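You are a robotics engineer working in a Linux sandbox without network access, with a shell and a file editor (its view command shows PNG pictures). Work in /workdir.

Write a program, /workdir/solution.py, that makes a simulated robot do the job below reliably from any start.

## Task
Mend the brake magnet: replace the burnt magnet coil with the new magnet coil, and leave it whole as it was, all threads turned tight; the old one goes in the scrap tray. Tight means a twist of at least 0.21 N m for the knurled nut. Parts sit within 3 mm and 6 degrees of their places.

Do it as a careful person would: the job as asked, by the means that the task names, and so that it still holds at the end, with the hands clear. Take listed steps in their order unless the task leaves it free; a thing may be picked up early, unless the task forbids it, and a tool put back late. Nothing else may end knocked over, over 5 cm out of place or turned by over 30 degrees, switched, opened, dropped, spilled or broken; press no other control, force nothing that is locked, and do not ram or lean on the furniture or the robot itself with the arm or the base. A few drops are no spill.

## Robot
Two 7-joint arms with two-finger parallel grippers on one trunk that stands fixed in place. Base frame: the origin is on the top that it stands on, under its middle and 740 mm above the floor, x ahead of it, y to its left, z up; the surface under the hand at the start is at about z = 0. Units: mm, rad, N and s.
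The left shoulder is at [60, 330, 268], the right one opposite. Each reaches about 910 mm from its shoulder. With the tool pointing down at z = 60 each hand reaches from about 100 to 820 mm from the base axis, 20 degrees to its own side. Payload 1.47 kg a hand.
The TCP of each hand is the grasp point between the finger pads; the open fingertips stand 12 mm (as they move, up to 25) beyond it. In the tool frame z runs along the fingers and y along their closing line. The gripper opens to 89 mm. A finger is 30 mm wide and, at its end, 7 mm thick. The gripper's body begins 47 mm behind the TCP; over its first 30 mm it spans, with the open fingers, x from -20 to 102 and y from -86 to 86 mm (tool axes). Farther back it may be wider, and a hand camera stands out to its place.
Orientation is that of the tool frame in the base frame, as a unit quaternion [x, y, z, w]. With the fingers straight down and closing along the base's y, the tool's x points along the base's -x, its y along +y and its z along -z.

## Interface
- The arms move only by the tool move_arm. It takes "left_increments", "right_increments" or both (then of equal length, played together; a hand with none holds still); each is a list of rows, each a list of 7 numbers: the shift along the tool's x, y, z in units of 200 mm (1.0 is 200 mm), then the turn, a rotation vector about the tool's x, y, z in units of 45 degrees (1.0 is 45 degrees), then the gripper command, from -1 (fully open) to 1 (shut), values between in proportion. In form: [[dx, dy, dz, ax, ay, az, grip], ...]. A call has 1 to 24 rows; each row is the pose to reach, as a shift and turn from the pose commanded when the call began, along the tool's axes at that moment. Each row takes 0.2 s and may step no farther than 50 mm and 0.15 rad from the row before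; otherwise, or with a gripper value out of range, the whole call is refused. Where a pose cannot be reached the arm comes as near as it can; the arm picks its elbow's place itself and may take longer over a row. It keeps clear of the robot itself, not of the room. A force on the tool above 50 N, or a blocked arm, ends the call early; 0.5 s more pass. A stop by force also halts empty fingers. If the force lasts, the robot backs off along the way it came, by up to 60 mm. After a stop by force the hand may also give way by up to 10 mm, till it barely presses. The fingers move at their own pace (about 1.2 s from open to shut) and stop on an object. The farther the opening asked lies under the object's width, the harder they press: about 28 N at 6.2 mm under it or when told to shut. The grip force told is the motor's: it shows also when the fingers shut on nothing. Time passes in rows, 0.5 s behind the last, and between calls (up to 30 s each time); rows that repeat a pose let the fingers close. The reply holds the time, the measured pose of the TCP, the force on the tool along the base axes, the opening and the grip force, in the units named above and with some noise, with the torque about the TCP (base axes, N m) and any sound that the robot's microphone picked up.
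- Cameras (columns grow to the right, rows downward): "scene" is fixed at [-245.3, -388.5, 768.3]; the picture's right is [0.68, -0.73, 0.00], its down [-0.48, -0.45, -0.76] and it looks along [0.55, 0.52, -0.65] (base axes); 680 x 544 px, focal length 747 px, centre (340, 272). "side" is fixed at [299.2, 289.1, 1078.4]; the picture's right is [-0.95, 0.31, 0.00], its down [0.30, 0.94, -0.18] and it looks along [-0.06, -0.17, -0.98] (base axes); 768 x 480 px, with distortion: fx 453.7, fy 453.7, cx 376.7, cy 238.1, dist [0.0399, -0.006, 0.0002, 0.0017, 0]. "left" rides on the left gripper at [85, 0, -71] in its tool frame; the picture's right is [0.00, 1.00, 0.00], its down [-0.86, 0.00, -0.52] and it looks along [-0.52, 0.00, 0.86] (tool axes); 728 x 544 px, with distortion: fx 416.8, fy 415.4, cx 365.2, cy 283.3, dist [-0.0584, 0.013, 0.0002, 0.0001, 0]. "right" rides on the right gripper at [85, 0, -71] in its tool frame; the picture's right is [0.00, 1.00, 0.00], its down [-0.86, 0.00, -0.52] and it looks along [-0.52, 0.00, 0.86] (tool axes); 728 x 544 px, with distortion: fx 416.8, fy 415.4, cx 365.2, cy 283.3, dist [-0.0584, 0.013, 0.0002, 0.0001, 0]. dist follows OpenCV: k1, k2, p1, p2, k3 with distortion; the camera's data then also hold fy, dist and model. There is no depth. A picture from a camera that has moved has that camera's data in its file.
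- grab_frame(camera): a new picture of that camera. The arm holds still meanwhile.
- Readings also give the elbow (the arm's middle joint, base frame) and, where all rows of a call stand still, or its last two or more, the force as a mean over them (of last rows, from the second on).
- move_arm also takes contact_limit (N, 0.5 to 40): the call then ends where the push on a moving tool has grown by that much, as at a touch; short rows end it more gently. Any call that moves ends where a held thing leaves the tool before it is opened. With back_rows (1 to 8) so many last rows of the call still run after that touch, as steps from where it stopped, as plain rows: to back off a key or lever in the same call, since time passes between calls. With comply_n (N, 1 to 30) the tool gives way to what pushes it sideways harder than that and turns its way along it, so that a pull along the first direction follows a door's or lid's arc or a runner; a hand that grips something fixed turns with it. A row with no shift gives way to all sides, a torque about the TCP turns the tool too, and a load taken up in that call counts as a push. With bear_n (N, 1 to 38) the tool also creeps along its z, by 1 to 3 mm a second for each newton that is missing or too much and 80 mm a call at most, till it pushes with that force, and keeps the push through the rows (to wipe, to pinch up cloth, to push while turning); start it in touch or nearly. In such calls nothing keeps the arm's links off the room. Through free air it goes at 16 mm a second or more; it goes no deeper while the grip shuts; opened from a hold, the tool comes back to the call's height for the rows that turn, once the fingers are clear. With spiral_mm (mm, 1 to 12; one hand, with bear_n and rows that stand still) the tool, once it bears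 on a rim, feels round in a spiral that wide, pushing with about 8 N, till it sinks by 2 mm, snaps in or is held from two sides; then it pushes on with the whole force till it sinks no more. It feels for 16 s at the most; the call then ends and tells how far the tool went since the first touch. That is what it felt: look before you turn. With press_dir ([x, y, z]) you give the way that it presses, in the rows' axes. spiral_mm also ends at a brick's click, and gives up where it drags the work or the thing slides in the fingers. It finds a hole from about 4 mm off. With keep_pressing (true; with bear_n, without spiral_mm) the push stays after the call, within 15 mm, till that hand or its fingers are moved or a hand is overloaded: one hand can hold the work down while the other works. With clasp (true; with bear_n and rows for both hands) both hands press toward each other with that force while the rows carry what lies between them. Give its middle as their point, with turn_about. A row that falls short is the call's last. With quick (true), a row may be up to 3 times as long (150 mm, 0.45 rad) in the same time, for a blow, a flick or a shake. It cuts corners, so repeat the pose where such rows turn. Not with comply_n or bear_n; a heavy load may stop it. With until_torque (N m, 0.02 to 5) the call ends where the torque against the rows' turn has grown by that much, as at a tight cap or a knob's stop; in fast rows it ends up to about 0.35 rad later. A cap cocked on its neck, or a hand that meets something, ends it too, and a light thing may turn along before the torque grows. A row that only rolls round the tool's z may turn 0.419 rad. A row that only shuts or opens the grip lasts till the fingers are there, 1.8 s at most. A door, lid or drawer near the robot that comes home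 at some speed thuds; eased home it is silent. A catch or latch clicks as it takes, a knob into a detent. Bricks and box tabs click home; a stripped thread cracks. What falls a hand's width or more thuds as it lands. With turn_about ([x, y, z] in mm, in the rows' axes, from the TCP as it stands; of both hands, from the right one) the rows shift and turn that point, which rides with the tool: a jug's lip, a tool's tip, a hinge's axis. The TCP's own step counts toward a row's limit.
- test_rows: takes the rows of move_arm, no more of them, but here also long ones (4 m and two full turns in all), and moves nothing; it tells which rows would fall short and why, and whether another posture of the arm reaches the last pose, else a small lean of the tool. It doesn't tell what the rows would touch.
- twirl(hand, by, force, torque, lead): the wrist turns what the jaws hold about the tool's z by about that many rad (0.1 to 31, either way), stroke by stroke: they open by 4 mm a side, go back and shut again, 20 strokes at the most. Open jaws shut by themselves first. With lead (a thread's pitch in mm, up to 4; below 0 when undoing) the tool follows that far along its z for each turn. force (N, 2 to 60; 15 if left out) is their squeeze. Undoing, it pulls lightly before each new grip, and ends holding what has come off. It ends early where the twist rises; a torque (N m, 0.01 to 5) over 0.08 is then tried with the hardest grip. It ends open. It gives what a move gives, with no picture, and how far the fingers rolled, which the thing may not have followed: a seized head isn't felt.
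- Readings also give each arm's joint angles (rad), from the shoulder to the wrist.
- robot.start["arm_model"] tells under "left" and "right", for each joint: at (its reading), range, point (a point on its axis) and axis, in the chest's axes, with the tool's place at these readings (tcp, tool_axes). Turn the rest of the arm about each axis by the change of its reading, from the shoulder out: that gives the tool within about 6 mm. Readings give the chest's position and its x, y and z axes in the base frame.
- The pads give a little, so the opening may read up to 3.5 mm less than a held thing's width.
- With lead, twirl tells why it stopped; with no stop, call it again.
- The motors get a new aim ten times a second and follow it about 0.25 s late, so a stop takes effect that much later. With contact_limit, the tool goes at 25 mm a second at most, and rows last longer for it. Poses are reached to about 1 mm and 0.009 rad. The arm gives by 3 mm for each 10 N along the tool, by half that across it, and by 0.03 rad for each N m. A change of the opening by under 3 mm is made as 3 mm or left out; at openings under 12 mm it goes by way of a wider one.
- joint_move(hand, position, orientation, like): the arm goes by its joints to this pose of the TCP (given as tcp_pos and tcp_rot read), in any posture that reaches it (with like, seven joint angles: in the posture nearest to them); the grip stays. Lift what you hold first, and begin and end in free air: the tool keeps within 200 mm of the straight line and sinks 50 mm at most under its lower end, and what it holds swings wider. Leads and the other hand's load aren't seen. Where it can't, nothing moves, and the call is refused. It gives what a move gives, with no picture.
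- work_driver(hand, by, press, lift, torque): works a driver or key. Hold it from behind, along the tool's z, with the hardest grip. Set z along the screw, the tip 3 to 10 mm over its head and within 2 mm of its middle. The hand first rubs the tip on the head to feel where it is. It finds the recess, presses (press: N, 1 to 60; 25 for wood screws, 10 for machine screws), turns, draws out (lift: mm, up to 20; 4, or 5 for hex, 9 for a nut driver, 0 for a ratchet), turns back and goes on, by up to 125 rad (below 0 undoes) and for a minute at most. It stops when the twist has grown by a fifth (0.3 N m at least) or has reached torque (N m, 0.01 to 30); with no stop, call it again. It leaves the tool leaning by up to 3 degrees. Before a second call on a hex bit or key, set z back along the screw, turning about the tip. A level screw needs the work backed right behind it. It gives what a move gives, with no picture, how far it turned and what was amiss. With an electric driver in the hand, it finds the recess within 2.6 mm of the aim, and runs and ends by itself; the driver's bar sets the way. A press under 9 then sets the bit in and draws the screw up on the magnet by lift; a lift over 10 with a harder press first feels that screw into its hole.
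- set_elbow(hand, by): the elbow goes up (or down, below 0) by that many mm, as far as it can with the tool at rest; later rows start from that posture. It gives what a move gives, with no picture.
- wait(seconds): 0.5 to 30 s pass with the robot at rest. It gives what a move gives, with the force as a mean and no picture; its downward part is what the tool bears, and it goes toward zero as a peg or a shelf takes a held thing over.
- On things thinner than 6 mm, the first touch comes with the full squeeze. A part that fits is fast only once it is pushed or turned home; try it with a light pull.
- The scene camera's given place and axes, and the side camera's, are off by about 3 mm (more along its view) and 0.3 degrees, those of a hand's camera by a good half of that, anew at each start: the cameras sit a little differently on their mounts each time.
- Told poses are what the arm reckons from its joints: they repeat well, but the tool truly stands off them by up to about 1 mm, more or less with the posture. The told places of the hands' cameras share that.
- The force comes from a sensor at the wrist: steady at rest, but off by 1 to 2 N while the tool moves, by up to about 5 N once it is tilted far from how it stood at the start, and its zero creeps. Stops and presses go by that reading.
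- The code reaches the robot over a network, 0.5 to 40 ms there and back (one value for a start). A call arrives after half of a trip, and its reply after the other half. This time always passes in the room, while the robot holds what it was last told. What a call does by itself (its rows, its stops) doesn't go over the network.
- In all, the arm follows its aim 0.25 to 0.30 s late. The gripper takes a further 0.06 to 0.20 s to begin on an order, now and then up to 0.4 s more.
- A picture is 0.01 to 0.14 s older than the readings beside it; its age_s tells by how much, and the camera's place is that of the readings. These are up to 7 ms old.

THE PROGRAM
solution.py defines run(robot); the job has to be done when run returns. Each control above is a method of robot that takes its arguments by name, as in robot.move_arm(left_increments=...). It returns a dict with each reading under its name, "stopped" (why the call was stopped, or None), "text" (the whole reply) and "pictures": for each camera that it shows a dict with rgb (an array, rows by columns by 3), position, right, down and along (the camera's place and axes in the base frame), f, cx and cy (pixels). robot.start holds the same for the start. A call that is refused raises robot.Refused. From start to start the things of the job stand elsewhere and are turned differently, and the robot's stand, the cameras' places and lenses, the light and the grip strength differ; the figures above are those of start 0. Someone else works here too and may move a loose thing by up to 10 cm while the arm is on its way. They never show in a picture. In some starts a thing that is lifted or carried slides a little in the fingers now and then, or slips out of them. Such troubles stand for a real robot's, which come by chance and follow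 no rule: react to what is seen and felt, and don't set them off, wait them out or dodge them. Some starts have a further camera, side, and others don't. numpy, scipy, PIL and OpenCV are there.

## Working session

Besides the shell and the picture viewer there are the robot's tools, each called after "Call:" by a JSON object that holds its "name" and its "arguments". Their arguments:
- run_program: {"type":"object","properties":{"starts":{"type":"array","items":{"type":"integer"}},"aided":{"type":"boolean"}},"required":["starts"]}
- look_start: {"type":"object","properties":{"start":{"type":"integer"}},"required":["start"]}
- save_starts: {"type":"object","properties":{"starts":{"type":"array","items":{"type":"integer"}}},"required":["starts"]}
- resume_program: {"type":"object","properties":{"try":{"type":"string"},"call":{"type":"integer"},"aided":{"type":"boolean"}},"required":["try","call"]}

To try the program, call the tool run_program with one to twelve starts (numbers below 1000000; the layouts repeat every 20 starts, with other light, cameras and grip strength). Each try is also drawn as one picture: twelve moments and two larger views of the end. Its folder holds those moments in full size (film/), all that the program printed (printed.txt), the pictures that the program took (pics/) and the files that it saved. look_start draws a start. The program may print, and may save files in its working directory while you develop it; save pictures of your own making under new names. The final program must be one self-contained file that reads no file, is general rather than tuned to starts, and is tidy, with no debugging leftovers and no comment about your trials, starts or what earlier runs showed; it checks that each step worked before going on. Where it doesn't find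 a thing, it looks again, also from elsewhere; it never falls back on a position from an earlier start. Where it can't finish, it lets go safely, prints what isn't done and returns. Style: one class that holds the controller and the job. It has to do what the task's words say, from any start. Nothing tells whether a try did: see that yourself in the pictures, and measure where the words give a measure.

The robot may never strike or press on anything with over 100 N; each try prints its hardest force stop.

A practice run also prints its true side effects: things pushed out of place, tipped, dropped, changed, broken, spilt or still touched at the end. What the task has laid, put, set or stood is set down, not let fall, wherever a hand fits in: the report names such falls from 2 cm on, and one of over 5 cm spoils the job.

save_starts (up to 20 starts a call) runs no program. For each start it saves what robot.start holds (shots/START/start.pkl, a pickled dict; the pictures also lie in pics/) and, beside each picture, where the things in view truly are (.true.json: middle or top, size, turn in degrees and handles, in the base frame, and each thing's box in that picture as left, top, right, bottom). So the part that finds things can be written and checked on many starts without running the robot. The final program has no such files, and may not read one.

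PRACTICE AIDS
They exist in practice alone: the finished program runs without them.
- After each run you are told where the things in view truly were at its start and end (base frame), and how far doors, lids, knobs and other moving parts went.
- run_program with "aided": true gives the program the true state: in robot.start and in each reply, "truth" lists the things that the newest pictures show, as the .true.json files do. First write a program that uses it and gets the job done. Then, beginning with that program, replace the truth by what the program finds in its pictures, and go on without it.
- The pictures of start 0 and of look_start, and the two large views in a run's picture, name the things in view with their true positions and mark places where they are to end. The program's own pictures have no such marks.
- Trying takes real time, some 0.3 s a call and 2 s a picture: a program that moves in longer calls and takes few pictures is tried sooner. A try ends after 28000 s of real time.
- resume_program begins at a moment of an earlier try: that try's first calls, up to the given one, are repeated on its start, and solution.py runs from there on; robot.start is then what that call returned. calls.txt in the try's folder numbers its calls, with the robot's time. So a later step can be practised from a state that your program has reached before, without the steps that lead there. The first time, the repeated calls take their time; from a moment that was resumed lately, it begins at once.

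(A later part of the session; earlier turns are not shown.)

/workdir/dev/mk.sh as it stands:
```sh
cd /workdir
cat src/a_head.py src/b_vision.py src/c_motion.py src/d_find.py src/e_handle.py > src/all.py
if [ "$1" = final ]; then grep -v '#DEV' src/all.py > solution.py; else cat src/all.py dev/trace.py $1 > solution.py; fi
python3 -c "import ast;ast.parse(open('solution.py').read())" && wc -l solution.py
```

```bash
cd /workdir; cat src/e_handle.py
```

```text
    # ------------------------------------------------------------------ taking and placing

    def grips(self, part, where):
        """The ways to grip a part at this pose, each with the tool's pose in the part's frame.

        A proper grip is one with which the part can be put on the magnet. The others cost more
        the more the hand must lean, to take the part and then to set it down the right way up.
        """
        turns = range(0, 360, 30 if part is NUT else 180 if part is BAR else 90)
        sides = [(pose(yaw=turn), part is NUT or turn % 180 == 0, part.size[1 - turn % 180 // 90]) for turn in turns]
        faces = [(pose(roll=roll), False, part.size[2]) for roll in (90, -90)]
        for (jaws, square, width), lean in product(sides + faces, range(0, 360, 15)):
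            grip = jaws @ pose(pitch=lean, roll=180)
            slant = tilt_of(where @ grip)
            if slant > 62:
                continue
            upright = grip if part.sided or grip[2, 2] < 0 else pose(roll=180) @ grip
            off, camera_down = tilt_of(upright), int(upright[2, 0] < -0.1)
            leaning = (slant / 30) ** 2 + (off / 45) ** 2 + 2 * camera_down + 12 * (off > part.settles + LEAN[camera_down])
            reach = self.finger_reach(width)
            tips = moved(where @ grip, lattice((-15, -width / 2 - 9, 0), (15, width / 2 + 9, 0), 1e3))
            deepest = (tips[:, 2].min() - where[2, 3] + underside(part, where) - 1.0) / np.cos(np.radians(slant))
            for shift, depth in product((0, 30, -30) if part is BAR else (0,), (5.5, 1.0, -3.0)):
                if depth <= deepest and (depth > 0 or part is not NUT):
                    proper = square and lean == 0 and shift == 0 and depth > 5
                    awkward = 4 * (not proper) + abs(shift) / 30 + (depth / 4 if jaws[2, 1] else 1 - depth / 5.5)
                    yield Record(part=part, grip=pose(shift) @ grip @ pose(z=depth - reach), width=width,
                                 proper=proper, cost=awkward + leaning)

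    @staticmethod
    def backed_off(tool):
        """The pose from which the tool comes in along its own axis."""
        return tool @ pose(z=-np.clip((tool[2, 3] - HOVER) / tool[2, 2], 30, 150))

    def choose_grip(self, part, hands):
        """The handiest grip that fits in and is in reach, changing hands if need be."""
        where = self.where[part.name]
        hands = [hand for hand in hands if norm(where[:2, 3] - self.arms[hand].shoulder) < 780]
        options = [Record(**vars(grip), hand=hand) for hand, grip in product(hands, self.grips(part, where))]
        for option in options:
            tool = where @ option.grip
            option.cost += abs(self.polar(tool, hand=option.hand)[3]) / 180
            option.cost += self.crowding(tool, option.width + 14, part, option.hand)
            option.cost += 3 * sum(distance(tool, tried) < 20 for tried in self.tried)
        options = sorted((option for option in options if np.isfinite(option.cost)), key=lambda option: option.cost)[:100]
        for option in sorted(options, key=lambda option: ((option.cost - options[0].cost) // 5, hands.index(option.hand))):
            self.use(option.hand)
            tool = where @ option.grip
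            if self.reachable(self.backed_off(tool), tool, pose(z=20) @ tool):
                option.proper &= option.hand == "right"
                self.tried.append(tool)
                print("   grip", option.hand, twist_of(option.grip), option.width, option.proper, option.cost)  #DEV
                return option
        self.lose(part, where, "is out of both hands' reach")

    def approach(self, part, hands):
        """Bring a hand over a part, and see that it is still there; returns the grip to use."""
        for _ in range(4):
            planned = self.locate(part)
            load = self.choose_grip(part, hands)
            self.jaws(load.width + 14)
            self.travel(self.backed_off(planned @ load.grip))
            if not self.on_table(part) or self.gaps(planned[:3, 3], part) < 35:
                return load
            where = self.spot([self.picture()], part, planned[:2, 3])
            if where is None:
                self.lose(part, planned, "is not where it was")
            turn = angle_of((inv(where) @ planned)[:, 0])
            self.where[part.name] = where = where @ pose(yaw=turn if part is NUT else 180 * round(turn / 180))
            if distance(planned, where) < 8:
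                self.travel(self.backed_off(where @ load.grip))
                return load
        raise Setback(f"the {part.name} did not stay in one place")

    def pick(self, part, hands=("right", "left")):
        """Take a part from where it is and lift it clear."""
        load = self.approach(part, hands)
        where = self.where[part.name]
        tool = where @ load.grip
        met = self.slide(tool, 6.0, contact_limit=7) and self.slide(tool, 3.0, contact_limit=7)
        if not met and load.proper and distance(where, self.seat_of(part)) < 1e-6:
            self.learn_bias(part, inv(self.tcp()) @ where)
        if met or not -9 < self.jaws(0) - load.width < 4:
            self.jaws(load.width + 14)
            self.slide(self.backed_off(tool), 20.0)
            self.lose(part, where, "was missed")
        load.proper &= abs(self.reading("width") - load.width) < 2
        load.width = float(self.reading("width"))
        load.held = inv(load.grip) @ pose(yaw=angle_of(load.grip[:, 1]) + 90 if part is NUT else 0)
        load.held[[0, 2], 3] = moved(inv(self.tcp()), where[:3, 3])[[0, 2]]
        self.load, self.where[part.name] = load, None
        self.tried.clear()
        self.lift()

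    def lift(self):
        """Take the load clear of the magnet: straight up if the arm can, else up a little and back."""
        goal = at_height(self.arm.aim, max(HOVER, self.arm.aim[2, 3] + 30))
        if not self.reachable(goal):
            self.slide(pose(z=20) @ self.arm.aim, 12.0)
            goal = self.backed_off(self.arm.aim)
        self.slide(goal, 12.0)

    def see_in_hand(self, part, expected):
        """The pose in the tool frame at which the camera sees a part between the fingers, or None."""
        view, tool = self.picture(), self.tcp()
        frame = tool @ pose(*expected[:3, 3])
        mount = inv(frame) @ tool @ expected
        starts, spread = [pose(), pose(z=7)], (0.1, 1, 3, 3e-3, 2e-3, 5e-3)
        if part is not NUT:     # which shows too little to tell more than a slide along the fingers
            starts += [pose(6), pose(-6), pose(pitch=9), pose(pitch=-9)]
            spread = 3, 1, 2, 3e-3, 0.05, 5e-3
        fits = [self.fit([(view, part.face, mount)], frame @ start, spread) for start in starts]
        where, quality = max(fits, key=lambda fit: fit[1] - distance(frame, fit[0]) / 150)
        print("   in hand", part.name, twist_of(inv(frame) @ where) * np.repeat([1, 57.3], 3), round(quality, 2))  #DEV
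        return inv(tool) @ where @ mount if quality > 0.35 else None

    def learn_bias(self, part, held):
        """Note how the camera misjudges a part that still sits in its place, between open fingers."""
        if (self.hand, part.seat) not in self.bias:
            seen = self.see_in_hand(part, held)
            if seen is not None and distance(held, seen) < 6:
                self.bias[self.hand, part.seat] = held @ inv(seen)

    def regauge(self):
        """See how the load lies in the fingers now; tells whether it could be made out."""
        load = self.load
        if load.held[2, 2] > -0.8:
            return False
        bias = self.bias.get((self.hand, load.part.seat), np.eye(4))
        seen = self.see_in_hand(load.part, inv(bias) @ load.held)
        if seen is not None:
            load.held = bias @ seen
        print("   held", load.held[:3, 3], load.held[:3, 2])  #DEV
        return seen is not None

    def tool_for(self, where):
        """The tool pose that has the load at this pose."""
        return where @ inv(self.load.held)

    def turn_to(self, where):
        """How far the hand has to turn to have the load at this pose, in rad."""
        return norm(twist_of(inv(self.arm.aim) @ self.tool_for(where))[3:])

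    def let_go(self, where):
        load, self.load = self.load, None
        self.jaws(load.width + 14)
        self.where[load.part.name] = where
        self.slide(self.backed_off(self.arm.aim), 25.0)

    def set_down(self, where):
        """Lower the load till it stands at this pose, and let go; False if it met something else."""
        part = self.load.part
        self.travel(pose(z=55) @ self.tool_for(where))
        self.regauge()
        goal = self.tool_for(where)
        self.travel(pose(z=55) @ goal)
        if self.lower(pose(z=14) @ goal, 4.0, step=5.0, beyond=0.0) > 3 or self.lower(goal, 3.0, beyond=12.0) > 12:
            self.slide(pose(z=55) @ goal, 10.0)
            return False
        self.let_go(where)
        if abs(where[2, 2]) < 0.999:
            self.forget(part, where)
        elif where[2, 2] < 0 and not part.sided:
            self.where[part.name] = where @ pose(roll=180)
        return True

    def fits_at(self, where, doubt=2.0):
        """Whether the hand has the room and the reach to put its load at this pose."""
        tool = self.tool_for(where)
        return (self.crowding(pose(z=1.5) @ tool, self.load.width + 14, self.load.part) < doubt
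                and self.reachable(pose(z=55) @ tool, tool, self.backed_off(tool)))

    def stances(self, flat):
        """Orientations in which the load may be let go, best first.

        It rests on a side, or as near to that as the hand can lean, so that it settles there.
        With flat, the side that it has to stand on comes before the others.
        """
        part, held = self.load.part, pose(roll=180) @ pose(*-self.load.held[:3, 3]) @ self.load.held
        x, y, z = held[:3, :3].T
        proper = [(up, part.settles) for up in ([z] if part.sided else [z, -z])]
        others = [(up, 74 - part.settles) for up in (x, -x, y, -y)]
        for sides in (proper, others) if flat else (proper + others,):
            for share, (up, slant) in product((0, 0.3, 0.6, 1), sorted(sides, key=lambda side: -side[0][2])):
                lean = max(0.0, np.degrees(np.arccos(min(up[2], 1.0))) - share * slant)
                if lean <= LEAN[0]:
                    hinge = np.cross(up, (0, 0, 1))
                    yield screw(np.r_[0, 0, 0, np.radians(lean) * hinge / max(norm(hinge), 1e-9)]) @ held
        yield held

    def park(self):
        """Set the load down on a free piece of the table."""
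        part = self.load.part
        places = list(islice(self.parking_places(part), 40))
        for stance, doubt, (x, y) in product(list(self.stances(True)), (0.5, 4.0), places):
            options = [pose(x, y, underside(part, stance), yaw) @ stance for yaw in range(0, 360, 30)]
            options = [where for where in sorted(options, key=self.turn_to) if self.is_bare(part, where)]
            where = next((where for where in options if self.fits_at(where, doubt)), None)
            if where is not None and self.set_down(where):
                return
        raise RuntimeError(f"there is no free place for the {part.name}")

    def put_aside(self, part):
        if not self.on_table(part):
            if self.load is None:
                self.pick(part)
            self.park()
            self.locate(part)

    def fetch(self, part):
        """Have a part in the right hand, gripped so that it can go on the magnet."""
        for _ in range(6):
            if self.load is None:
                self.pick(part)
            if self.load.proper:
                return
            self.park()
        raise Setback(f"the {part.name} could not be gripped squarely")

    def bring_over_stud(self, part, yaws, height):
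        """Hold a part this high over its seat, as it lies in the fingers; returns the seated pose."""
        self.fetch(part)
        seats = [self.seat_of(part) @ pose(yaw=yaw) for yaw in yaws]
        if part is NEW:
            seats.sort(key=self.turn_to)
        seat = next((seat for seat in seats if self.fits_at(pose(z=height) @ seat)), seats[0])
        self.travel(at_height(self.tool_for(seat), HOVER + 5))
        if not self.regauge() or tilt_of(self.load.held) > 10 or abs(self.load.held[0, 3]) > 10:
            self.load.proper = False
            raise Setback(f"the {part.name} has shifted in the fingers")
        self.travel(pose(z=height) @ self.tool_for(seat))
        return seat

    def feel_in(self, force, width):
        """Bear on the rim that the load stands on, and feel round till it sinks."""
        down = inv(self.arm.aim)[:3, :3] @ (0, 0, -1)
        self.play([self.arm.aim] * 3, bear_n=force, spiral_mm=width, press_dir=down.round(4).tolist())

    def put_on(self, part):
        """Lower the new coil on to the core, or the bar on to its dowels, and see that it is home."""
        seat = self.bring_over_stud(part, (0, 180), 62.0 if part is NEW else 36.0)
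        goal = self.tool_for(seat)
        height = self.lower(goal, 6.0, step=3.0)
        for _ in range(2):
            if height > 2.5:
                self.feel_in(10, 4)
                height = self.lower(pose(*(self.arm.aim - goal)[:2, 3]) @ goal, 8.0, step=3.0)
        print("   left", height)  #DEV
        if height > 6.0:
            self.lift()
            raise Setback(f"the {part.name} did not go home")
        self.let_go(self.seat_of(part))
        self.check_home(part)

    def check_home(self, part):
        seat = self.seat_of(part)
        where, quality = self.measure(self.picture(), part.face, seat, (0.6, 0.6, 3, 0.05, 0.05, 0.05))
        error = twist_of(inv(seat) @ where)
        print("   home", part.name, error.round(3), quality)  #DEV
        if not quality or norm(error[:2]) > 2.5 or error[2] > 2.8 or norm(error[3:5]) > 0.07:
            self.lose(part, seat, "is not seated")

    def find_tray(self):
        """Look at the tray once more, as it may have been moved; returns the view."""
        tray = self.where[TRAY.name]
        view = self.look_at(tray[:2, 3], 215.0, -25.0 if self.load else 0.0)
        self.where[TRAY.name] = self.spot([view], TRAY, tray[:2, 3]) if view else None
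        if self.where[TRAY.name] is None:
            self.lose(TRAY, tray, "is not where it was")
        return view

    def place_in_tray(self):
        """A pose for the load in the tray that the hand can reach, or None."""
        tray = self.where[TRAY.name]
        stance = next(self.stances(False))
        along = max(stance[:3, :3].T, key=lambda axis: abs(axis[0]))
        spots = [at_height(tray, TRAY_FLOOR + underside(OLD, stance)) @ pose(x, y, 0, yaw - angle_of(along)) @ stance
                 for x, y in lattice((-36, -22), (36, 22), 18) for yaw in (0, 90, 180, 270)]

        def cost(where):
            cramped = max(0.0, 215 - self.polar(self.tool_for(where))[0])
            return norm((where - tray)[:2, 3]) + 20 * self.turn_to(where) + 2 * cramped

        return next((where for where in sorted(spots, key=cost) if self.fits_at(where)), None)

    def scrap_old_coil(self):
        """Stand the burnt coil in the tray. Where the right hand can't reach in, the left takes over."""
        self.locate(TRAY)
        for hands in ("right", "left"), ("left", "right"):
            if self.load is None:
                self.pick(OLD, hands)
            self.find_tray()
            where = self.place_in_tray()
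            if where is not None:
                break
            self.park()
        if where is None or not self.set_down(where):
            raise Setback("the burnt coil did not get into the tray")
        view = self.find_tray()
        if abs(where[2, 2]) < 0.999 or not self.measure(view, OLD.face, self.where[OLD.name], LEVEL)[1]:
            self.forget(OLD, where)
        offset = (inv(self.where[TRAY.name]) @ self.locate(OLD))[:3, 3]
        print("   in tray", offset)  #DEV
        if np.any(abs(offset) > (52, 37, 21)):
            raise Setback("the burnt coil is not in the tray")

    # ------------------------------------------------------------------ the nut

    def nut_rise(self):
        """How far the nut on the stud stands over its seat, as the camera sees it from above."""
        self.use("right")
        self.jaws(NUT.size[0] + 11)
        self.travel(self.backed_off(self.on_nut(1, 0.0)))
        view, seat = self.picture(), self.seat_of(NUT)
        fits = [self.measure(view, NUT.face, pose(z=rise) @ seat, (0.05, 0.05, 4, 1e-3, 1e-3, 1e-3))
                for rise in (0, 5, 10)]
        where, quality = max(fits, key=lambda fit: fit[1])
        print("   rise", where[2, 3] - seat[2, 3], quality)  #DEV
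        if not quality:
            self.lose(NUT, seat, "is not on the stud")
        return where[2, 3] - seat[2, 3]

    def on_nut(self, way, rise):
        """The tool pose from which a stroke begins; way is 1 to do the nut up, -1 to undo it."""
        x, y, z = self.seat_of(NUT)[:3, 3]
        return pose(x, y, z + NUT_GRIP + max(rise, 0.0), self.sweep + way * STROKE / 2, roll=180)

    def rolls(self, way, count, lead=0.0):
        """Poses that roll the tool through one stroke while it follows a thread of this lead."""
        return [self.arm.aim @ pose(z=lead * angle / 360, yaw=angle)
                for angle in np.linspace(0, way * STROKE, count + 1)[1:]]

    def straddle_nut(self, start):
        """Bring the open fingers round the nut on the stud."""
        self.jaws(NUT.size[0] + 11)
        if norm((self.arm.aim - start)[:3, 3]) < 12:
            self.follow([start])
        else:
            self.travel(pose(z=20) @ start)
            if self.lower(start, 7.0, step=4.0, beyond=0.0) > 2:
                raise Setback("the fingers met something at the nut")

    def take_nut(self, way, rise):
        """Close the fingers on the nut on the stud, with a whole stroke ahead of them."""
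        start, back = self.on_nut(way, rise), self.rolls(-way, 8)
        if distance(back[-1], start) < 0.6:
            self.play([self.arm.aim, *back, back[-1]], [NUT.size[0] + 11] * 9 + [0])
        else:
            self.straddle_nut(start)
            self.jaws(0)
        if abs(self.reading("width") - NUT.size[0]) > 3:
            self.lose(NUT, self.seat_of(NUT), "was missed")

    def thread_holds(self):
        """Pull lightly at the gripped nut. If it comes, the hand stays up with it."""
        rest = self.arm.aim
        self.play([pose(z=4) @ rest] * 3)
        holds = self.reading("contact_force")[2] < -3.5 and self.tcp()[2, 3] - rest[2, 3] < 2.8
        print("   pull", self.reading("contact_force")[2], self.tcp()[2, 3] - rest[2, 3])  #DEV
        if holds:
            self.play([rest])
        return holds

    def carry_nut(self):
        """Count the gripped nut as the hand's load, and lift it off the stud."""
        self.load = Record(part=NUT, width=NUT.size[0], held=pose(z=NUT_GRIP, roll=180), proper=True)
        self.where[NUT.name] = None
        self.lift()

    def unscrew_nut(self):
        if self.on_stud(NUT, 11.0):
            rise = self.nut_rise()
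            if rise < 2.0:
                rise = 0.0
                self.straddle_nut(self.on_nut(1, rise))
                self.learn_bias(NUT, pose(*moved(inv(self.tcp()), self.seat_of(NUT)[:3, 3]), roll=180))
            for _ in range(26):
                self.take_nut(-1, rise)
                self.play(self.rolls(-1, 8, PITCH))
                rise = min(rise + PITCH * STROKE / 360, 10.0)
                if rise > 5.0 and not self.thread_holds():
                    break
            else:
                raise Setback("the nut did not come off")
            self.carry_nut()
        self.put_aside(NUT)

    def set_nut_on_stud(self):
        """Lower the nut over the stud's end, down to the start of the thread, and let go."""
        start = self.on_nut(1, 0.0)
        seat = self.bring_over_stud(NUT, [angle_of((inv(self.magnet) @ start)[:, 0])], 22.0)
        goal = self.tool_for(seat)
        rise = self.lower(pose(z=7) @ goal, 3.0, beyond=3.0) + 7
        for _ in range(2):
            if rise > 9.8:
                self.feel_in(6, 4)
                rise = self.tcp()[2, 3] - goal[2, 3]
        print("   entered", rise)  #DEV
        if rise > 9.8:
            self.lift()
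            raise Setback("the nut did not go on to the stud")
        self.let_go(pose(z=rise) @ self.seat_of(NUT))

    def catch_thread(self, rise):
        """Turn the nut on the stud, bearing lightly, till a pull shows that the thread has it."""
        for _ in range(4):
            self.take_nut(1, rise)
            self.play(self.rolls(1, 16), bear_n=4)
            self.play([self.tcp()])
            if self.thread_holds():
                return
            self.lower(pose(z=-6) @ self.arm.aim, 3.0, beyond=0.0)
        self.play([pose(z=4) @ self.arm.aim])
        self.carry_nut()
        raise Setback("the thread did not take the nut")

    def check_thread(self, rise):
        """A nut that sits low and yet comes at a pull is upside down: the thread takes it one way only."""
        self.take_nut(1, rise)
        if not self.thread_holds():
            self.play([self.on_nut(1, rise)])
            self.jaws(NUT.size[0] + 11)
            self.where[NUT.name] = self.seat_of(NUT) @ pose(roll=180)
            raise Setback("the nut slid past the thread and has to be turned over")

    def screw_nut_on(self):
        if not self.on_stud(NUT, 11.0):
            self.set_nut_on_stud()
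        rise = self.nut_rise()
        if rise > 5.0:
            self.catch_thread(rise)
            rise -= PITCH / 2
        else:
            self.check_thread(rise)
        for _ in range(int(max(rise, 0) / (PITCH * STROKE / 360)) + 5):
            self.take_nut(1, rise)
            if self.play(self.rolls(1, 8, PITCH), until_torque=0.15) and rise < 2.0:
                break
            rise -= PITCH * STROKE / 360
        twist = self.tighten()
        self.jaws(NUT.size[0] + 11)
        self.slide(self.backed_off(self.arm.aim), 20.0)
        self.where[NUT.name] = self.seat_of(NUT)
        if twist < TIGHT:
            raise Setback(f"the nut took a twist of only {twist:.2f} N m")
        self.check_home(NUT)
        print(f"the nut took a twist of {twist:.2f} N m")

    def tighten(self):
        """Turn the seated nut on with the full grip; returns the greatest steady twist it took."""
        twist = 0.0
        for _ in range(3):
            self.jaws(NUT.size[0] + 11)
            idle = self.reading("wrist_torque")[2]
            self.take_nut(1, 0.0)
            self.play(self.rolls(1, 24)[:17], until_torque=0.45)
            for _ in range(10):
                twist = max(twist, self.reading("wrist_torque")[2] - idle)
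                if twist > 1.3 * TIGHT:
                    return twist
                self.play([self.arm.aim @ pose(yaw=4)])
        return twist

    # ------------------------------------------------------------------ the job

    def attempt(self, step):
        """Do a step, taking it up again after each setback."""
        for again in range(10):
            try:
                if again:
                    self.stand_clear()
                return step()
            except Setback as setback:
                print(f"trying again: {setback}")
        raise RuntimeError("it went wrong too often")

    def stand_clear(self):
        if self.load is None:
            self.jaws(self.reading("width") + 14)
        self.rise_to(np.clip(self.arm.aim[2, 3] + 25, HOVER, HIGH))

    def run(self):
        steps = [("find the magnet, the new coil and the tray", self.find_everything),
                 ("take the nut off", self.unscrew_nut),
                 ("take the keeper bar off", lambda: self.put_aside(BAR)),
                 ("put the burnt coil in the scrap tray", self.scrap_old_coil),
                 ("put the new coil on the core", lambda: self.put_on(NEW)),
                 ("put the keeper bar back", lambda: self.put_on(BAR)),
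                 ("screw the nut on tight", self.screw_nut_on)]
        try:
            while steps:
                self.attempt(steps[0][1])
                print(f"done: {steps.pop(0)[0]}")
        except (RuntimeError, self.robot.Refused) as trouble:
            print(f"stopped: {trouble}\nnot done: " + "; ".join(name for name, _ in steps))
        try:
            if self.load:
                self.park()
            self.stand_clear()
            self.rise_to(300.0)
        except (RuntimeError, Setback, self.robot.Refused) as trouble:
            print(f"could not draw the hand back: {trouble}")


def run(robot):
    MagnetRepair(robot).run()
```

```bash
cd /workdir; tail -25 src/c_motion.py; head -42 src/d_find.py; cat dev/x_drop.py; cat dev/trace.py; cat dev/lg.sh
```

```text
        if gap < 1.0 or np.any(points[:, 2] < 0.0):
            return np.inf
        unseen = np.mean([self.strange[self.cells_of(points + side)].sum() for side in lattice((-7, -7, 0), (7, 7, 0), 14)])
        return min(unseen / 10, 6.0) + unseen / 200 + max(0.0, 6.0 - gap)

    def is_bare(self, part, where):
        """Whether the table is free under and round a part at this pose."""
        half = part.size / 2 + 10
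        points = moved(where, lattice(-half, half, 8)) * (1, 1, 0)
        return self.open_air[self.cells_of(points)].all() and self.gaps(points, part).min() > 0

    def parking_places(self, part):
        """Places for a part on bare table where the right hand can take it again, best first."""
        free = self.open_air[:, :, 0] & ~self.strange[:, :, :8].any(2)
        room = CELL * ndimage.distance_transform_edt(free).ravel()
        cells = AIR[:, :, 0].reshape(-1, 3)
        room = np.minimum(room, self.gaps(cells, part) - 10)
        reach = norm(cells[:, :2] - self.arms["right"].shoulder, axis=1)
        cost = norm(cells[:, :2] - self.arm.aim[:2, 3], axis=1) - 3 * np.minimum(room, 55 + part.size[0] / 2)
        cost[(room < part.size[1] / 2 + 10) | (reach > 620)] = np.inf
        cost[(self.from_bases(cells) < 230) | (cells[:, 0] < 140)] = np.inf
        while np.isfinite(cost.min()):
            x, y, _ = spot = cells[np.argmin(cost)]
            cost[norm(cells - spot, axis=1) < 25] = np.inf
            yield x, y
    # ------------------------------------------------------------------ finding things

    def picture(self, camera=None):
        camera = camera or self.hand
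        view = self.read_picture(self.robot.grab_frame(camera=camera)["pictures"][camera], camera)
        self.map_room(view)
        return view

    def survey(self):
        """Views of the whole work area, from the hand and from the fixed cameras."""
        self.jaws(OPEN)
        views = []
        for x, y, yaw in SURVEY:
            station = pose(x, -self.arm.side * y, HIGH, -self.arm.side * yaw, roll=180)
            if self.reachable(station):
                self.travel(station)
                views.append(self.picture())
        return views + [self.picture(camera) for camera in self.camera_error if camera not in self.arms]

    def look_from(self, place, spin, height, shift):
        """A view of a place from one side; None if the hand can't get there."""
        tool = pose(*place, height, angle_of(place - self.arm.shoulder) + spin, roll=180) @ pose(x=shift)
        if self.crowding(tool, self.arm.opening, None) > 0.5 or not self.reachable(tool):
            return None
        self.travel(tool)
        return self.picture()

    def look_at(self, place, height, shift=0.0):
        """A view of a place from the handiest side; None if there is none."""
        spins = [self.polar(self.arm.aim)[3], 0, 60, -60, 120, -120, 160, -160]
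        views = (self.look_from(place, spin, *offset) for offset in ((height, shift), (HIGH, 60), (HIGH, 150))
                 for spin in spins)
        return next((view for view in views if view), None)

    def look_round(self, place):
        """Views of a place from all sides that the hand can get to, every other one from lower down."""
        self.jaws(OPEN)
        views = []
        for number, spin in enumerate(np.arange(-150, 151, 60) * (-1 if self.polar(self.arm.aim)[3] > 0 else 1)):
            offsets = ((180.0, 130.0), (230.0, 70.0), (300.0, 20.0))[number % 2:]
            views += islice(filter(None, (self.look_from(place, spin, *offset) for offset in offsets)), 1)
        return views

class _Dropper:
    """development only: opens the fingers during some carries"""
    def __init__(s, r, plan):
        s.r = r; s.start = r.start; s.Refused = r.Refused; s.plan = plan; s.m = None
        s.rng = np.random.default_rng(int(abs(r.start['pictures']['right']['position'][0]) * 1000) + SEED)
    def __getattr__(s, name): return getattr(s.r, name)
    def move_arm(s, **k):
        m = s.m; key = m.hand + '_increments'; rows = k[key]
        if m.load and s.plan.get(m.load.part.name, 0) > 0 and len(k) == 1 and len(rows) > 3:
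            P = np.array([moved(m.arm.aim, 200 * np.array(r[:3])) for r in rows])
            d = norm(P[:, :2] - m.magnet[:2, 3], axis=1)
            ok = np.flatnonzero((d > 12) & (d < 85) & (P[:, 2] > 120))
            if len(ok) and s.rng.random() < 0.75:
                cut = int(s.rng.choice(ok)); s.plan[m.load.part.name] -= 1
                wide = 1 - 2 * min(OPEN, m.load.width + 12) / OPEN
                s.r.move_arm(**{key: rows[:cut + 1]})
                s.r.move_arm(**{key: [[0] * 6 + [wide]]})
                r = dict(s.r.move_arm(**{key: [[0] * 6 + [1.0]]})); r['stopped'] = 'left the tool'
                print('INJECT', m.load.part.name, P[cut] - m.magnet[:3, 3])
                return r
        return s.r.move_arm(**k)

SEED = 0
def run(robot):
    import time
    t = time.time()
    d = _Dropper(robot, {NUT.name: 1, BAR.name: 1, OLD.name: 1, NEW.name: 1}); m = d.m = _make(d)
    try: m.run()
    finally:
        print(' magnet', None if m.magnet is None else twist_of(m.magnet), 'cam', m.camera_error['right'] * np.repeat([1, 57.3], 3), 'real', time.time() - t)


_log = open('trace.txt', 'w'); _print = print
def print(*a):
    _print(*a, file=_log, flush=True)
    if not str(a[0]).startswith((' ', 'done', 'looking')): _print(*a)


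class _Trace:
    def __init__(s, r):
        s.r = r; s.start = r.start; s.Refused = r.Refused; s.n = 0; s.seen = {}; s.m = None
        np.set_printoptions(precision=2, suppress=True, linewidth=250)
    def __getattr__(s, name):
        import sys
        def f(**k):
            fr = sys._getframe(1); st = []
            while fr and len(st) < 4:
                if fr.f_code.co_name[0] != '<' and fr.f_code.co_name not in ('play', 'attempt', 'run', 'follow'): st.append(fr.f_code.co_name)
                if fr.f_code.co_name == 'attempt': break
                fr = fr.f_back
            st = '<'.join(st); s.n += 1
            try: r = getattr(s.r, name)(**k)
            except s.Refused as e:
                print(f"  .{s.n} REFUSED {name} {st} {e}"); raise
            h = k.get('hand') or ('left' if 'left_increments' in k else 'right')
            if name in ('move_arm', 'joint_move', 'set_elbow'):
                R = Rotation.from_quat(r[h + '_tcp_rot']).as_matrix()
                extra = [l for l in r['text'].split('\n') if not l.startswith(('time_s', 'left_', 'right_', 'chest', 'left joints allow', 'right joints allow', 'stops so far', 'truth'))]
                print(f"  .{s.n} {r['time_s']:.0f}s {h[0]} {st} n{len(k.get(h + '_increments', ''))} p={r[h + '_tcp_pos']} yaw={angle_of(R[:, 1]) + 90:.1f} t={tilt_of(R):.0f} F={r[h + '_contact_force']} Tz={r[h + '_wrist_torque'][2]} w={r[h + '_width']} q3={r[h + '_joint angles'][2]:.1f}", *[e[:170] for e in extra])
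            elif name == 'test_rows':
                if 'short' in r['text']: print(f"  .{s.n} test {st} {r['text'][r['text'].find('('):][:120]}")
            else:
                print(f"  .{s.n} pic {k['camera']} {st}")
                for t in r.get('truth') or []:
                    m = s.m
                    if 'centre' in t and t['name'] in ('leaflet', 'brake motor', 'end shield', 'scrap tray', 'hook-up chart'):
                        now = (t['centre'], t['yaw'], t['tilt']); was = s.seen.setdefault(t['name'], now); s.seen[t['name']] = now
                        if now != was: print('MOVED', t['name'], was, now, 'by call', s.n)
                    if 'centre' in t and m.load and t['name'] == m.load.part.name.replace('new', 'magnet').replace('burnt', 'burnt magnet'):
                        print('   TRUE held', moved(inv(m.tcp()), np.array(t['centre'])), t['tilt'])
                    elif 'centre' in t and 'look_round' in st and m.where.get(t['name'].replace('burnt magnet', 'burnt').replace('magnet', 'new'), 0) is None:
                        print('   TRUE', {a: b for a, b in t.items() if a not in ('box', 'size')})
            return r
        return f


def _make(robot, cls=MagnetRepair):
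    t = _Trace(robot); t.m = cls(t); return t.m


def run(robot):
    import time
    t = time.time(); m = _make(robot)
    try: m.run()
    finally:
        print(' magnet', None if m.magnet is None else twist_of(m.magnet), 'cam', m.camera_error['right'] * np.repeat([1, 57.3], 3), 'real', time.time() - t)
# compact log
sed -e 's/stopped in row \([0-9]*\) ([a-z]* hand): /STOP\1 /' -e 's/; the commanded pose.*//' -e 's/the force on the tool changed by as much as was asked/touch/' -e "s/{'camera': '\([a-z]*\)'}/\1/" -e 's/, /,/g' -e 's/ g=[0-9.]*//' $1/trace.txt | sed -e "s/ stops so far[^N]*N//" | cut -c1-${2:-190}
```

```bash
cd /workdir; cp -r src src_v2c; sh dev/mk.sh; sh dev/lg.sh runs/032_start2 170 | grep -v -e test -e candidate -e TRUE | head -90
```

```text
1492 solution.py
  .1 488s r jaws<survey<_run_code<_run_module_as_main n1 p=[194.0,47.2,168.3] yaw=-28.8 t=0 F=[0.1,-0.1,-0.1] Tz=-0.03 w=88.8 q3=1.0
  .3 489s r travel<survey<_run_code<_run_module_as_main n0 p=[194.1,47.3,168.7] yaw=-28.8 t=0 F=[0.3,-0.2,0.2] Tz=-0.02 w=88.8 q3=0.7 right hand out of reach,approached a
  .4 493s r travel<survey<_run_code<_run_module_as_main n20 p=[232.3,17.2,284.2] yaw=114.9 t=0 F=[0.2,-0.2,0.0] Tz=-0.02 w=88.8 q3=0.3
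  .5 496s r travel<survey<_run_code<_run_module_as_main n10 p=[250.0,0.3,344.7] yaw=190.3 t=0 F=[0.3,0.2,0.5] Tz=-0.01 w=88.8 q3=0.1
  .6 pic right picture<survey<_run_code<_run_module_as_main
  .9 498s r travel<survey<_run_code<_run_module_as_main n5 p=[239.6,190.1,345.0] yaw=212.0 t=0 F=[0.3,0.1,-0.4] Tz=-0.02 w=88.8 q3=0.2
  .10 pic right picture<survey<_run_code<_run_module_as_main
  .13 502s r travel<survey<_run_code<_run_module_as_main n16 p=[269.5,200.3,344.6] yaw=90.0 t=0 F=[0.0,-0.1,0.0] Tz=-0.01 w=88.8 q3=-0.0
  .14 pic right picture<survey<_run_code<_run_module_as_main
  .17 505s r travel<survey<_run_code<_run_module_as_main n11 p=[348.9,190.4,346.0] yaw=10.1 t=0 F=[-0.5,0.2,0.1] Tz=-0.01 w=88.8 q3=-0.3
  .18 pic right picture<survey<_run_code<_run_module_as_main
  .20 508s r travel<survey<_run_code<_run_module_as_main n7 p=[259.7,129.8,345.2] yaw=-39.9 t=0 F=[0.0,-0.2,0.1] Tz=-0.01 w=88.8 q3=-0.3
  .21 pic right picture<survey<_run_code<_run_module_as_main
  .23 510s r travel<survey<_run_code<_run_module_as_main n7 p=[380.0,-80.1,344.7] yaw=0.1 t=0 F=[0.1,0.2,-0.1] Tz=-0.03 w=88.8 q3=-0.5
  .24 pic right picture<survey<_run_code<_run_module_as_main
  .26 511s r travel<survey<_run_code<_run_module_as_main n0 p=[380.2,-80.0,344.9] yaw=0.0 t=0 F=[0.1,-0.2,0.0] Tz=-0.02 w=88.8 q3=-0.5 right hand out of reach,approached 
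  .27 514s r travel<survey<_run_code<_run_module_as_main n12 p=[269.6,-110.5,344.6] yaw=90.2 t=0 F=[0.0,0.0,0.1] Tz=-0.01 w=88.8 q3=-0.5
  .28 pic right picture<survey<_run_code<_run_module_as_main
  .29 pic scene picture<survey<_run_code<_run_module_as_main
  .30 pic side picture<survey<_run_code<_run_module_as_main
  .31 516s r jaws<nut_rise<screw_nut_on n1 p=[270.0,-110.4,344.6] yaw=90.0 t=0 F=[0.0,0.0,0.2] Tz=-0.01 w=40.3 q3=-0.5
  .32 517s r travel<nut_rise<screw_nut_on n0 p=[270.2,-110.5,344.5] yaw=89.8 t=0 F=[0.1,0.1,0.2] Tz=-0.02 w=40.3 q3=-0.3 right hand out of reach,approached as far as the 
  .33 519s r travel<nut_rise<screw_nut_on n8 p=[195.1,48.5,169.0] yaw=149.4 t=0 F=[0.1,-0.2,0.1] Tz=0.0 w=40.3 q3=-0.4
  .34 pic right picture<nut_rise<screw_nut_on
   rise -0.8851887976054513 0.6392313214681634
  .35 520s r jaws<straddle_nut<take_nut<check_thread n1 p=[195.1,48.3,169.7] yaw=149.3 t=0 F=[0.1,-0.2,0.2] Tz=-0.01 w=40.3 q3=-0.4
  .36 521s r travel<straddle_nut<take_nut<check_thread n1 p=[195.7,48.3,148.7] yaw=149.3 t=0 F=[0.1,0.1,0.3] Tz=-0.01 w=40.3 q3=-0.4
  .37 523s r slide<lower<straddle_nut<take_nut n6 p=[194.7,48.9,128.1] yaw=149.1 t=0 F=[0.0,-0.1,0.1] Tz=-0.03 w=40.3 q3=-0.4
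  .38 524s r jaws<take_nut<check_thread<screw_nut_on n1 p=[194.7,49.0,128.2] yaw=149.1 t=0 F=[0.4,0.3,0.3] Tz=-0.03 w=29.3 q3=-0.4
  .39 525s r thread_holds<check_thread<screw_nut_on n3 p=[195.0,49.2,132.2] yaw=149.1 t=0 F=[0.5,0.2,-0.6] Tz=-0.02 w=29.3 q3=-0.4
   pull -0.6 3.6999999999999886
  .40 526s r check_thread<screw_nut_on n1 p=[194.9,49.2,128.6] yaw=149.1 t=0 F=[0.0,-0.3,0.3] Tz=-0.02 w=29.3 q3=-0.4
  .41 527s r jaws<check_thread<screw_nut_on n1 p=[194.8,49.2,128.5] yaw=149.1 t=0 F=[0.1,-0.1,0.1] Tz=-0.02 w=40.1 q3=-0.4
trying again: the nut slid past the thread and has to be turned over
  .42 528s r jaws<stand_clear n1 p=[194.9,49.3,128.5] yaw=149.1 t=0 F=[0.1,-0.1,0.2] Tz=-0.02 w=54.0 q3=-0.4
  .43 529s r slide<rise_to<stand_clear n3 p=[194.9,48.7,170.0] yaw=149.1 t=0 F=[0.2,0.0,0.3] Tz=-0.01 w=54.0 q3=-0.4
   grip right [  6.21  -0.   -23.18  -0.    -0.26  -0.  ] 29.0 False 30.889919076365302
  .45 531s r jaws<approach<pick<fetch n1 p=[195.1,48.9,169.7] yaw=149.1 t=0 F=[0.1,-0.2,0.1] Tz=-0.02 w=42.7 q3=-0.4
  .46 533s r travel<approach<pick<fetch n10 p=[194.8,65.6,169.7] yaw=89.8 t=15 F=[-0.3,0.0,-0.2] Tz=0.01 w=42.7 q3=-0.3
  .47 535s r slide<pick<fetch<bring_over_stud n7 p=[195.1,55.4,132.1] yaw=90.0 t=15 F=[-0.3,-0.1,-0.1] Tz=-0.01 w=42.7 q3=-0.2
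  .48 537s r jaws<pick<fetch<bring_over_stud n1 p=[195.1,55.5,132.2] yaw=90.0 t=15 F=[-0.2,0.0,0.1] Tz=-0.01 w=28.3 q3=-0.2
  .50 538s r slide<lift<pick<fetch n4 p=[195.4,54.8,170.5] yaw=90.0 t=15 F=[-0.3,-0.2,-1.0] Tz=0.0 w=28.3 q3=-0.2
  .78 547s r travel<set_down<park<fetch n16 p=[300.6,7.4,78.5] yaw=90.0 t=69 F=[2.7,1.1,1.8] Tz=0.36 w=28.3 q3=-2.0
  .79 548s r travel<set_down<park<fetch n1 p=[300.1,7.6,78.8] yaw=90.0 t=69 F=[2.6,1.4,1.8] Tz=0.34 w=28.3 q3=-2.0
  .80 550s r slide<lower<set_down<park n9 p=[300.0,7.7,38.4] yaw=90.0 t=69 F=[2.6,1.2,1.7] Tz=0.34 w=28.3 q3=-2.1
  .81 552s r slide<lower<set_down<park n13 p=[300.0,7.9,23.6] yaw=90.0 t=69 F=[2.8,1.5,3.1] Tz=0.32 w=28.3 q3=-2.2 STOP10 touch
  .82 554s r jaws<let_go<set_down<park n1 p=[300.0,7.9,23.5] yaw=90.0 t=69 F=[2.5,1.3,2.5] Tz=0.33 w=42.0 q3=-2.2
  .83 556s r slide<let_go<set_down<park n7 p=[300.0,-132.6,77.7] yaw=89.9 t=69 F=[2.8,1.3,2.6] Tz=0.36 w=42.0 q3=-2.0
looking for the knurled nut
  .84 556s r travel<swing_to<use<search n1 p=[300.1,-132.6,77.3] yaw=90.0 t=69 F=[2.8,1.2,2.5] Tz=0.36 w=42.0 q3=-2.0
  .85 560s r slide<rise_to<swing_to<use n15 p=[300.1,-132.3,365.5] yaw=89.8 t=69 F=[2.8,1.0,2.4] Tz=0.34 w=42.0 q3=-0.9
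  .86 562s r swing_to<use<search<locate n0 p=[328.7,-61.4,374.6] yaw=45.1 t=0 F=[0.2,-0.2,0.1] Tz=0.0 w=42.0 q3=0.1
  .87 563s r jaws<look_round<search<locate n1 p=[328.6,-61.6,374.5] yaw=45.1 t=0 F=[0.2,-0.2,0.2] Tz=-0.01 w=88.8 q3=0.0
  .89 568s r travel<look_from<look_round<search n20 p=[190.3,-26.3,233.3] yaw=198.6 t=0 F=[0.1,0.0,0.0] Tz=-0.01 w=88.8 q3=-0.1
  .90 569s r travel<look_from<look_round<search n3 p=[183.9,-26.6,180.0] yaw=206.1 t=0 F=[0.2,-0.2,0.4] Tz=-0.02 w=88.8 q3=-0.1
  .91 pic right picture<look_from<look_round<search
  .93 571s r travel<look_from<look_round<search n8 p=[242.4,70.1,231.0] yaw=145.9 t=0 F=[0.1,-0.2,0.3] Tz=-0.03 w=88.8 q3=-0.0
  .94 pic right picture<look_from<look_round<search
  .96 574s r travel<look_from<look_round<search n11 p=[301.9,49.9,300.3] yaw=86.2 t=0 F=[0.3,-0.2,0.0] Tz=-0.02 w=88.8 q3=-0.0
  .97 pic right picture<look_from<look_round<search
  .99 577s r travel<look_from<look_round<search n8 p=[318.4,38.4,300.2] yaw=26.2 t=0 F=[0.1,0.0,0.1] Tz=-0.02 w=88.8 q3=0.0
  .100 pic right picture<look_from<look_round<search
  .102 580s r travel<look_from<look_round<search n10 p=[316.5,19.2,300.1] yaw=-33.6 t=0 F=[0.2,-0.1,0.0] Tz=-0.01 w=88.8 q3=-0.0
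  .103 pic right picture<look_from<look_round<search
  .105 582s r travel<look_from<look_round<search n10 p=[295.8,-39.6,229.9] yaw=266.4 t=0 F=[0.1,-0.1,0.2] Tz=-0.02 w=88.8 q3=0.1
  .106 pic right picture<look_from<look_round<search
       level [301.5   29.95   7.  ] 0.04
   found [300.9   28.64  13.33] [-0.01  1.    0.02] 0.3920532425410073
   grip right [ 6.21 23.18 -0.   -0.27 -2.08  2.08] 14.0 False 10.406166693728617
  .108 596s r jaws<approach<pick<fetch n1 p=[295.5,-39.6,229.9] yaw=266.4 t=0 F=[0.0,0.0,-0.1] Tz=-0.02 w=28.1 q3=0.1
  .109 600s r travel<approach<pick<fetch n15 p=[259.1,25.2,169.6] yaw=0.8 t=15 F=[-0.1,-0.3,-0.2] Tz=-0.01 w=28.1 q3=0.1
  .110 606s r slide<pick<fetch<bring_over_stud n23 p=[294.9,28.6,36.7] yaw=0.7 t=15 F=[0.1,-0.3,-0.2] Tz=0.0 w=28.1 q3=0.1
  .111 607s r jaws<pick<fetch<bring_over_stud n1 p=[294.9,28.7,36.7] yaw=0.8 t=15 F=[0.3,-0.1,-0.2] Tz=0.0 w=13.9 q3=0.1
  .113 610s r slide<lift<pick<fetch n12 p=[294.7,27.9,170.4] yaw=0.8 t=15 F=[-0.1,-0.1,-0.9] Tz=-0.02 w=13.9 q3=0.1
  .115 620s r travel<set_down<park<fetch n17 p=[293.5,17.3,90.6] yaw=-29.8 t=36 F=[1.1,-0.1,0.2] Tz=0.07 w=13.9 q3=-0.9
  .116 621s r travel<set_down<park<fetch n1 p=[293.4,17.4,90.7] yaw=-29.8 t=36 F=[1.2,0.2,0.0] Tz=0.06 w=13.9 q3=-0.9
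  .117 624s r slide<lower<set_down<park n9 p=[292.8,18.1,49.1] yaw=-29.8 t=36 F=[1.2,0.2,0.1] Tz=0.06 w=13.9 q3=-0.8
  .118 626s r slide<lower<set_down<park n14 p=[292.9,18.3,34.3] yaw=-29.8 t=36 F=[1.1,-0.1,1.2] Tz=0.04 w=13.9 q3=-0.7 STOP10 touch
  .119 627s r jaws<let_go<set_down<park n1 p=[292.9,18.3,34.2] yaw=-29.8 t=36 F=[1.1,0.1,0.8] Tz=0.05 w=27.6 q3=-0.7
  .120 630s r slide<let_go<set_down<park n7 p=[248.7,-59.1,155.5] yaw=-29.9 t=36 F=[0.9,0.4,0.5] Tz=0.01 w=27.6 q3=-0.7
looking for the knurled nut
  .121 632s r jaws<look_round<search<locate n1 p=[248.9,-58.7,155.8] yaw=-30.0 t=36 F=[1.2,0.3,0.7] Tz=0.04 w=88.8 q3=-0.7
  .123 633s r travel<look_from<look_round<search n0 p=[249.0,-58.8,155.7] yaw=-30.0 t=36 F=[1.1,0.3,0.8] Tz=0.05 w=88.8 q3=-0.6 right hand out of reach,approached as far 
  .124 636s r travel<look_from<look_round<search n15 p=[292.5,-99.5,180.6] yaw=266.2 t=0 F=[0.1,0.3,0.0] Tz=-0.02 w=88.8 q3=-0.5
  .125 pic right picture<look_from<look_round<search
  .127 638s r travel<look_from<look_round<search n0 p=[292.4,-99.8,180.3] yaw=266.3 t=0 F=[-0.1,0.0,-0.1] Tz=-0.01 w=88.8 q3=-0.3 right hand out of reach,approached as fa
  .128 641s r travel<look_from<look_round<search n12 p=[316.7,18.3,299.9] yaw=-33.8 t=0 F=[0.3,-0.1,-0.1] Tz=-0.03 w=88.8 q3=-0.3
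  .129 pic right picture<look_from<look_round<search
  .131 643s r travel<look_from<look_round<search n8 p=[317.9,38.5,300.2] yaw=26.5 t=0 F=[0.2,0.0,-0.1] Tz=-0.02 w=88.8 q3=-0.3
  .132 pic right picture<look_from<look_round<search
```

Call:
{"name": "run_program", "arguments": {"starts": [22,24,28,31,33,39], "aided": true}}

```text
start 22: the program ran to its end; ended at 453 s after 246 calls; force stops 0; side effects: none; picture: runs/033_start22/film.png
truly, at the start (base frame, mm): magnet coil middle [184.0, 199.0, 24.0], turned 171.0 degrees; keeper bar middle [195.0, 50.0, 94.0], turned -90.0 degrees; knurled nut middle [195.0, 50.0, 109.0], turned -90.0 degrees; burnt magnet coil middle [195.0, 50.0, 58.0], turned -90.0 degrees; scrap tray top [200.0, -200.0, 4.0], turned -90.0 degrees; leaflet middle [452.0, 187.0, 133.0], turned -89.0 degrees; scrap tray middle [200.0, -200.0, 15.0], turned -90.0 degrees; brake motor middle [549.0, -320.0, 82.0], turned -82.0 degrees
truly, at the end (base frame, mm): magnet coil middle [195.0, 50.0, 58.0], turned 90.0 degrees; keeper bar middle [195.0, 50.0, 94.0], turned -90.0 degrees; knurled nut middle [195.0, 50.0, 109.0], turned 50.0 degrees; burnt magnet coil middle [208.0, -183.0, 28.0], turned -90.0 degrees; scrap tray top [200.0, -200.0, 4.0], turned -90.0 degrees; leaflet middle [452.0, 187.0, 133.0], turned -89.0 degrees; scrap tray middle [200.0, -200.0, 15.0], turned -90.0 degrees
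the nut took a twist of 0.31 N m

start 24: the program ran to its end; ended at 475 s after 252 calls; force stops 0; side effects: none; picture: runs/033_start24/film.png
truly, at the start (base frame, mm): magnet coil middle [126.0, 145.0, 24.0], turned 163.0 degrees; keeper bar middle [245.0, -100.0, 94.0], turned -90.0 degrees; knurled nut middle [245.0, -100.0, 109.0], turned -90.0 degrees; burnt magnet coil middle [245.0, -100.0, 58.0], turned -90.0 degrees; scrap tray top [250.0, -350.0, 4.0], turned -90.0 degrees; leaflet middle [543.0, -67.0, 133.0], turned -83.0 degrees; scrap tray middle [250.0, -350.0, 15.0], turned -90.0 degrees; brake motor middle [598.0, -470.0, 82.0], turned -82.0 degrees
truly, at the end (base frame, mm): magnet coil middle [245.0, -101.0, 58.0], turned 90.0 degrees; keeper bar middle [245.0, -100.0, 94.0], turned -91.0 degrees; knurled nut middle [245.0, -100.0, 109.0], turned 46.0 degrees; burnt magnet coil middle [273.0, -350.0, 28.0], turned -180.0 degrees; scrap tray top [250.0, -350.0, 4.0], turned -90.0 degrees; leaflet middle [543.0, -67.0, 133.0], turned -83.0 degrees; scrap tray middle [250.0, -350.0, 15.0], turned -90.0 degrees
the nut took a twist of 0.31 N m

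start 28: the program ran to its end; ended at 518 s after 266 calls; force stops 0; side effects: none; picture: runs/033_start28/film.png
truly, at the start (base frame, mm): magnet coil middle [246.0, 46.0, 24.0], turned -81.0 degrees; keeper bar middle [145.0, 50.0, 94.0], turned -90.0 degrees; knurled nut middle [145.0, 50.0, 109.0], turned -90.0 degrees; burnt magnet coil middle [145.0, 50.0, 58.0], turned -90.0 degrees; scrap tray top [150.0, -200.0, 4.0], turned -90.0 degrees; brake motor middle [499.0, -320.0, 82.0], turned -82.0 degrees; leaflet middle [464.0, 219.0, 133.0], turned -85.0 degrees; end shield middle [225.0, -430.0, 12.0], turned 4.0 degrees
truly, at the end (base frame, mm): magnet coil middle [144.0, 50.0, 58.0], turned -90.0 degrees; keeper bar middle [145.0, 50.0, 94.0], turned -90.0 degrees; knurled nut middle [145.0, 50.0, 109.0], turned 141.0 degrees; burnt magnet coil middle [158.0, -164.0, 28.0], turned -89.0 degrees; scrap tray top [150.0, -200.0, 4.0], turned -90.0 degrees; scrap tray middle [150.0, -200.0, 15.0], turned -90.0 degrees; leaflet middle [464.0, 219.0, 133.0], turned -85.0 degrees
the nut took a twist of 0.34 N m

start 31: the program ran to its end; ended at 527 s after 319 calls; force stops 0; side effects: none; picture: runs/033_start31/film.png
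truly, at the start (base frame, mm): magnet coil middle [137.0, 220.0, 24.0], turned -67.0 degrees; keeper bar middle [145.0, 50.0, 94.0], turned -90.0 degrees; knurled nut middle [145.0, 50.0, 109.0], turned -90.0 degrees; burnt magnet coil middle [145.0, 50.0, 58.0], turned -90.0 degrees; scrap tray top [150.0, -200.0, 4.0], turned -90.0 degrees; brake motor middle [499.0, -320.0, 82.0], turned -82.0 degrees; leaflet middle [399.0, 69.0, 133.0], turned -111.0 degrees; end shield middle [225.0, -430.0, 12.0], turned 4.0 degrees
truly, at the end (base frame, mm): magnet coil middle [145.0, 50.0, 58.0], turned -90.0 degrees; keeper bar middle [145.0, 50.0, 94.0], turned -90.0 degrees; knurled nut middle [145.0, 50.0, 109.0], turned 139.0 degrees; burnt magnet coil middle [157.0, -164.0, 28.0], turned -90.0 degrees; scrap tray top [150.0, -200.0, 4.0], turned -90.0 degrees; leaflet middle [399.0, 69.0, 133.0], turned -111.0 degrees; scrap tray middle [150.0, -200.0, 15.0], turned -90.0 degrees
the nut took a twist of 0.34 N m

start 33: the program ran to its end; ended at 524 s after 307 calls; force stops 0; side effects: none; picture: runs/033_start33/film.png
truly, at the start (base frame, mm): magnet coil middle [354.0, 64.0, 24.0], turned -156.0 degrees; keeper bar middle [245.0, 0.0, 94.0], turned -90.0 degrees; knurled nut middle [245.0, 0.0, 109.0], turned -90.0 degrees; burnt magnet coil middle [245.0, 0.0, 58.0], turned -90.0 degrees; scrap tray top [250.0, -250.0, 4.0], turned -90.0 degrees; leaflet middle [542.0, 35.0, 133.0], turned -90.0 degrees; scrap tray middle [250.0, -250.0, 15.0], turned -90.0 degrees
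truly, at the end (base frame, mm): magnet coil middle [245.0, 0.0, 58.0], turned -90.0 degrees; keeper bar middle [245.0, -1.0, 94.0], turned 90.0 degrees; knurled nut middle [245.0, 0.0, 109.0], turned 111.0 degrees; burnt magnet coil middle [257.0, -250.0, 28.0], turned -90.0 degrees; scrap tray top [250.0, -250.0, 4.0], turned -90.0 degrees; leaflet middle [542.0, 35.0, 133.0], turned -90.0 degrees; scrap tray middle [250.0, -250.0, 15.0], turned -90.0 degrees
trying again: the keeper bar slipped out of the fingers
trying again: the knurled nut slipped out of the fingers
the nut took a twist of 0.38 N m

start 39: the program ran to its end; ended at 487 s after 275 calls; force stops 0; side effects: none; picture: runs/033_start39/film.png
truly, at the start (base frame, mm): magnet coil middle [154.0, 216.0, 24.0], turned -178.0 degrees; keeper bar middle [195.0, 50.0, 94.0], turned -90.0 degrees; knurled nut middle [195.0, 50.0, 109.0], turned -90.0 degrees; burnt magnet coil middle [195.0, 50.0, 58.0], turned -90.0 degrees; scrap tray top [200.0, -200.0, 4.0], turned -90.0 degrees; leaflet middle [453.0, 235.0, 133.0], turned -72.0 degrees; scrap tray middle [200.0, -200.0, 15.0], turned -90.0 degrees; brake motor middle [548.0, -320.0, 82.0], turned -82.0 degrees
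truly, at the end (base frame, mm): magnet coil middle [194.0, 50.0, 58.0], turned -90.0 degrees; keeper bar middle [195.0, 50.0, 94.0], turned -90.0 degrees; knurled nut middle [195.0, 50.0, 109.0], turned 97.0 degrees; burnt magnet coil middle [208.0, -182.0, 28.0], turned -90.0 degrees; scrap tray top [200.0, -200.0, 4.0], turned -90.0 degrees; leaflet middle [453.0, 235.0, 133.0], turned -72.0 degrees; scrap tray middle [200.0, -200.0, 15.0], turned -90.0 degrees
the nut took a twist of 0.29 N m
```

```bash
cd /workdir; sh dev/mk.sh dev/x_drop.py
```

```text
1523 solution.py
```

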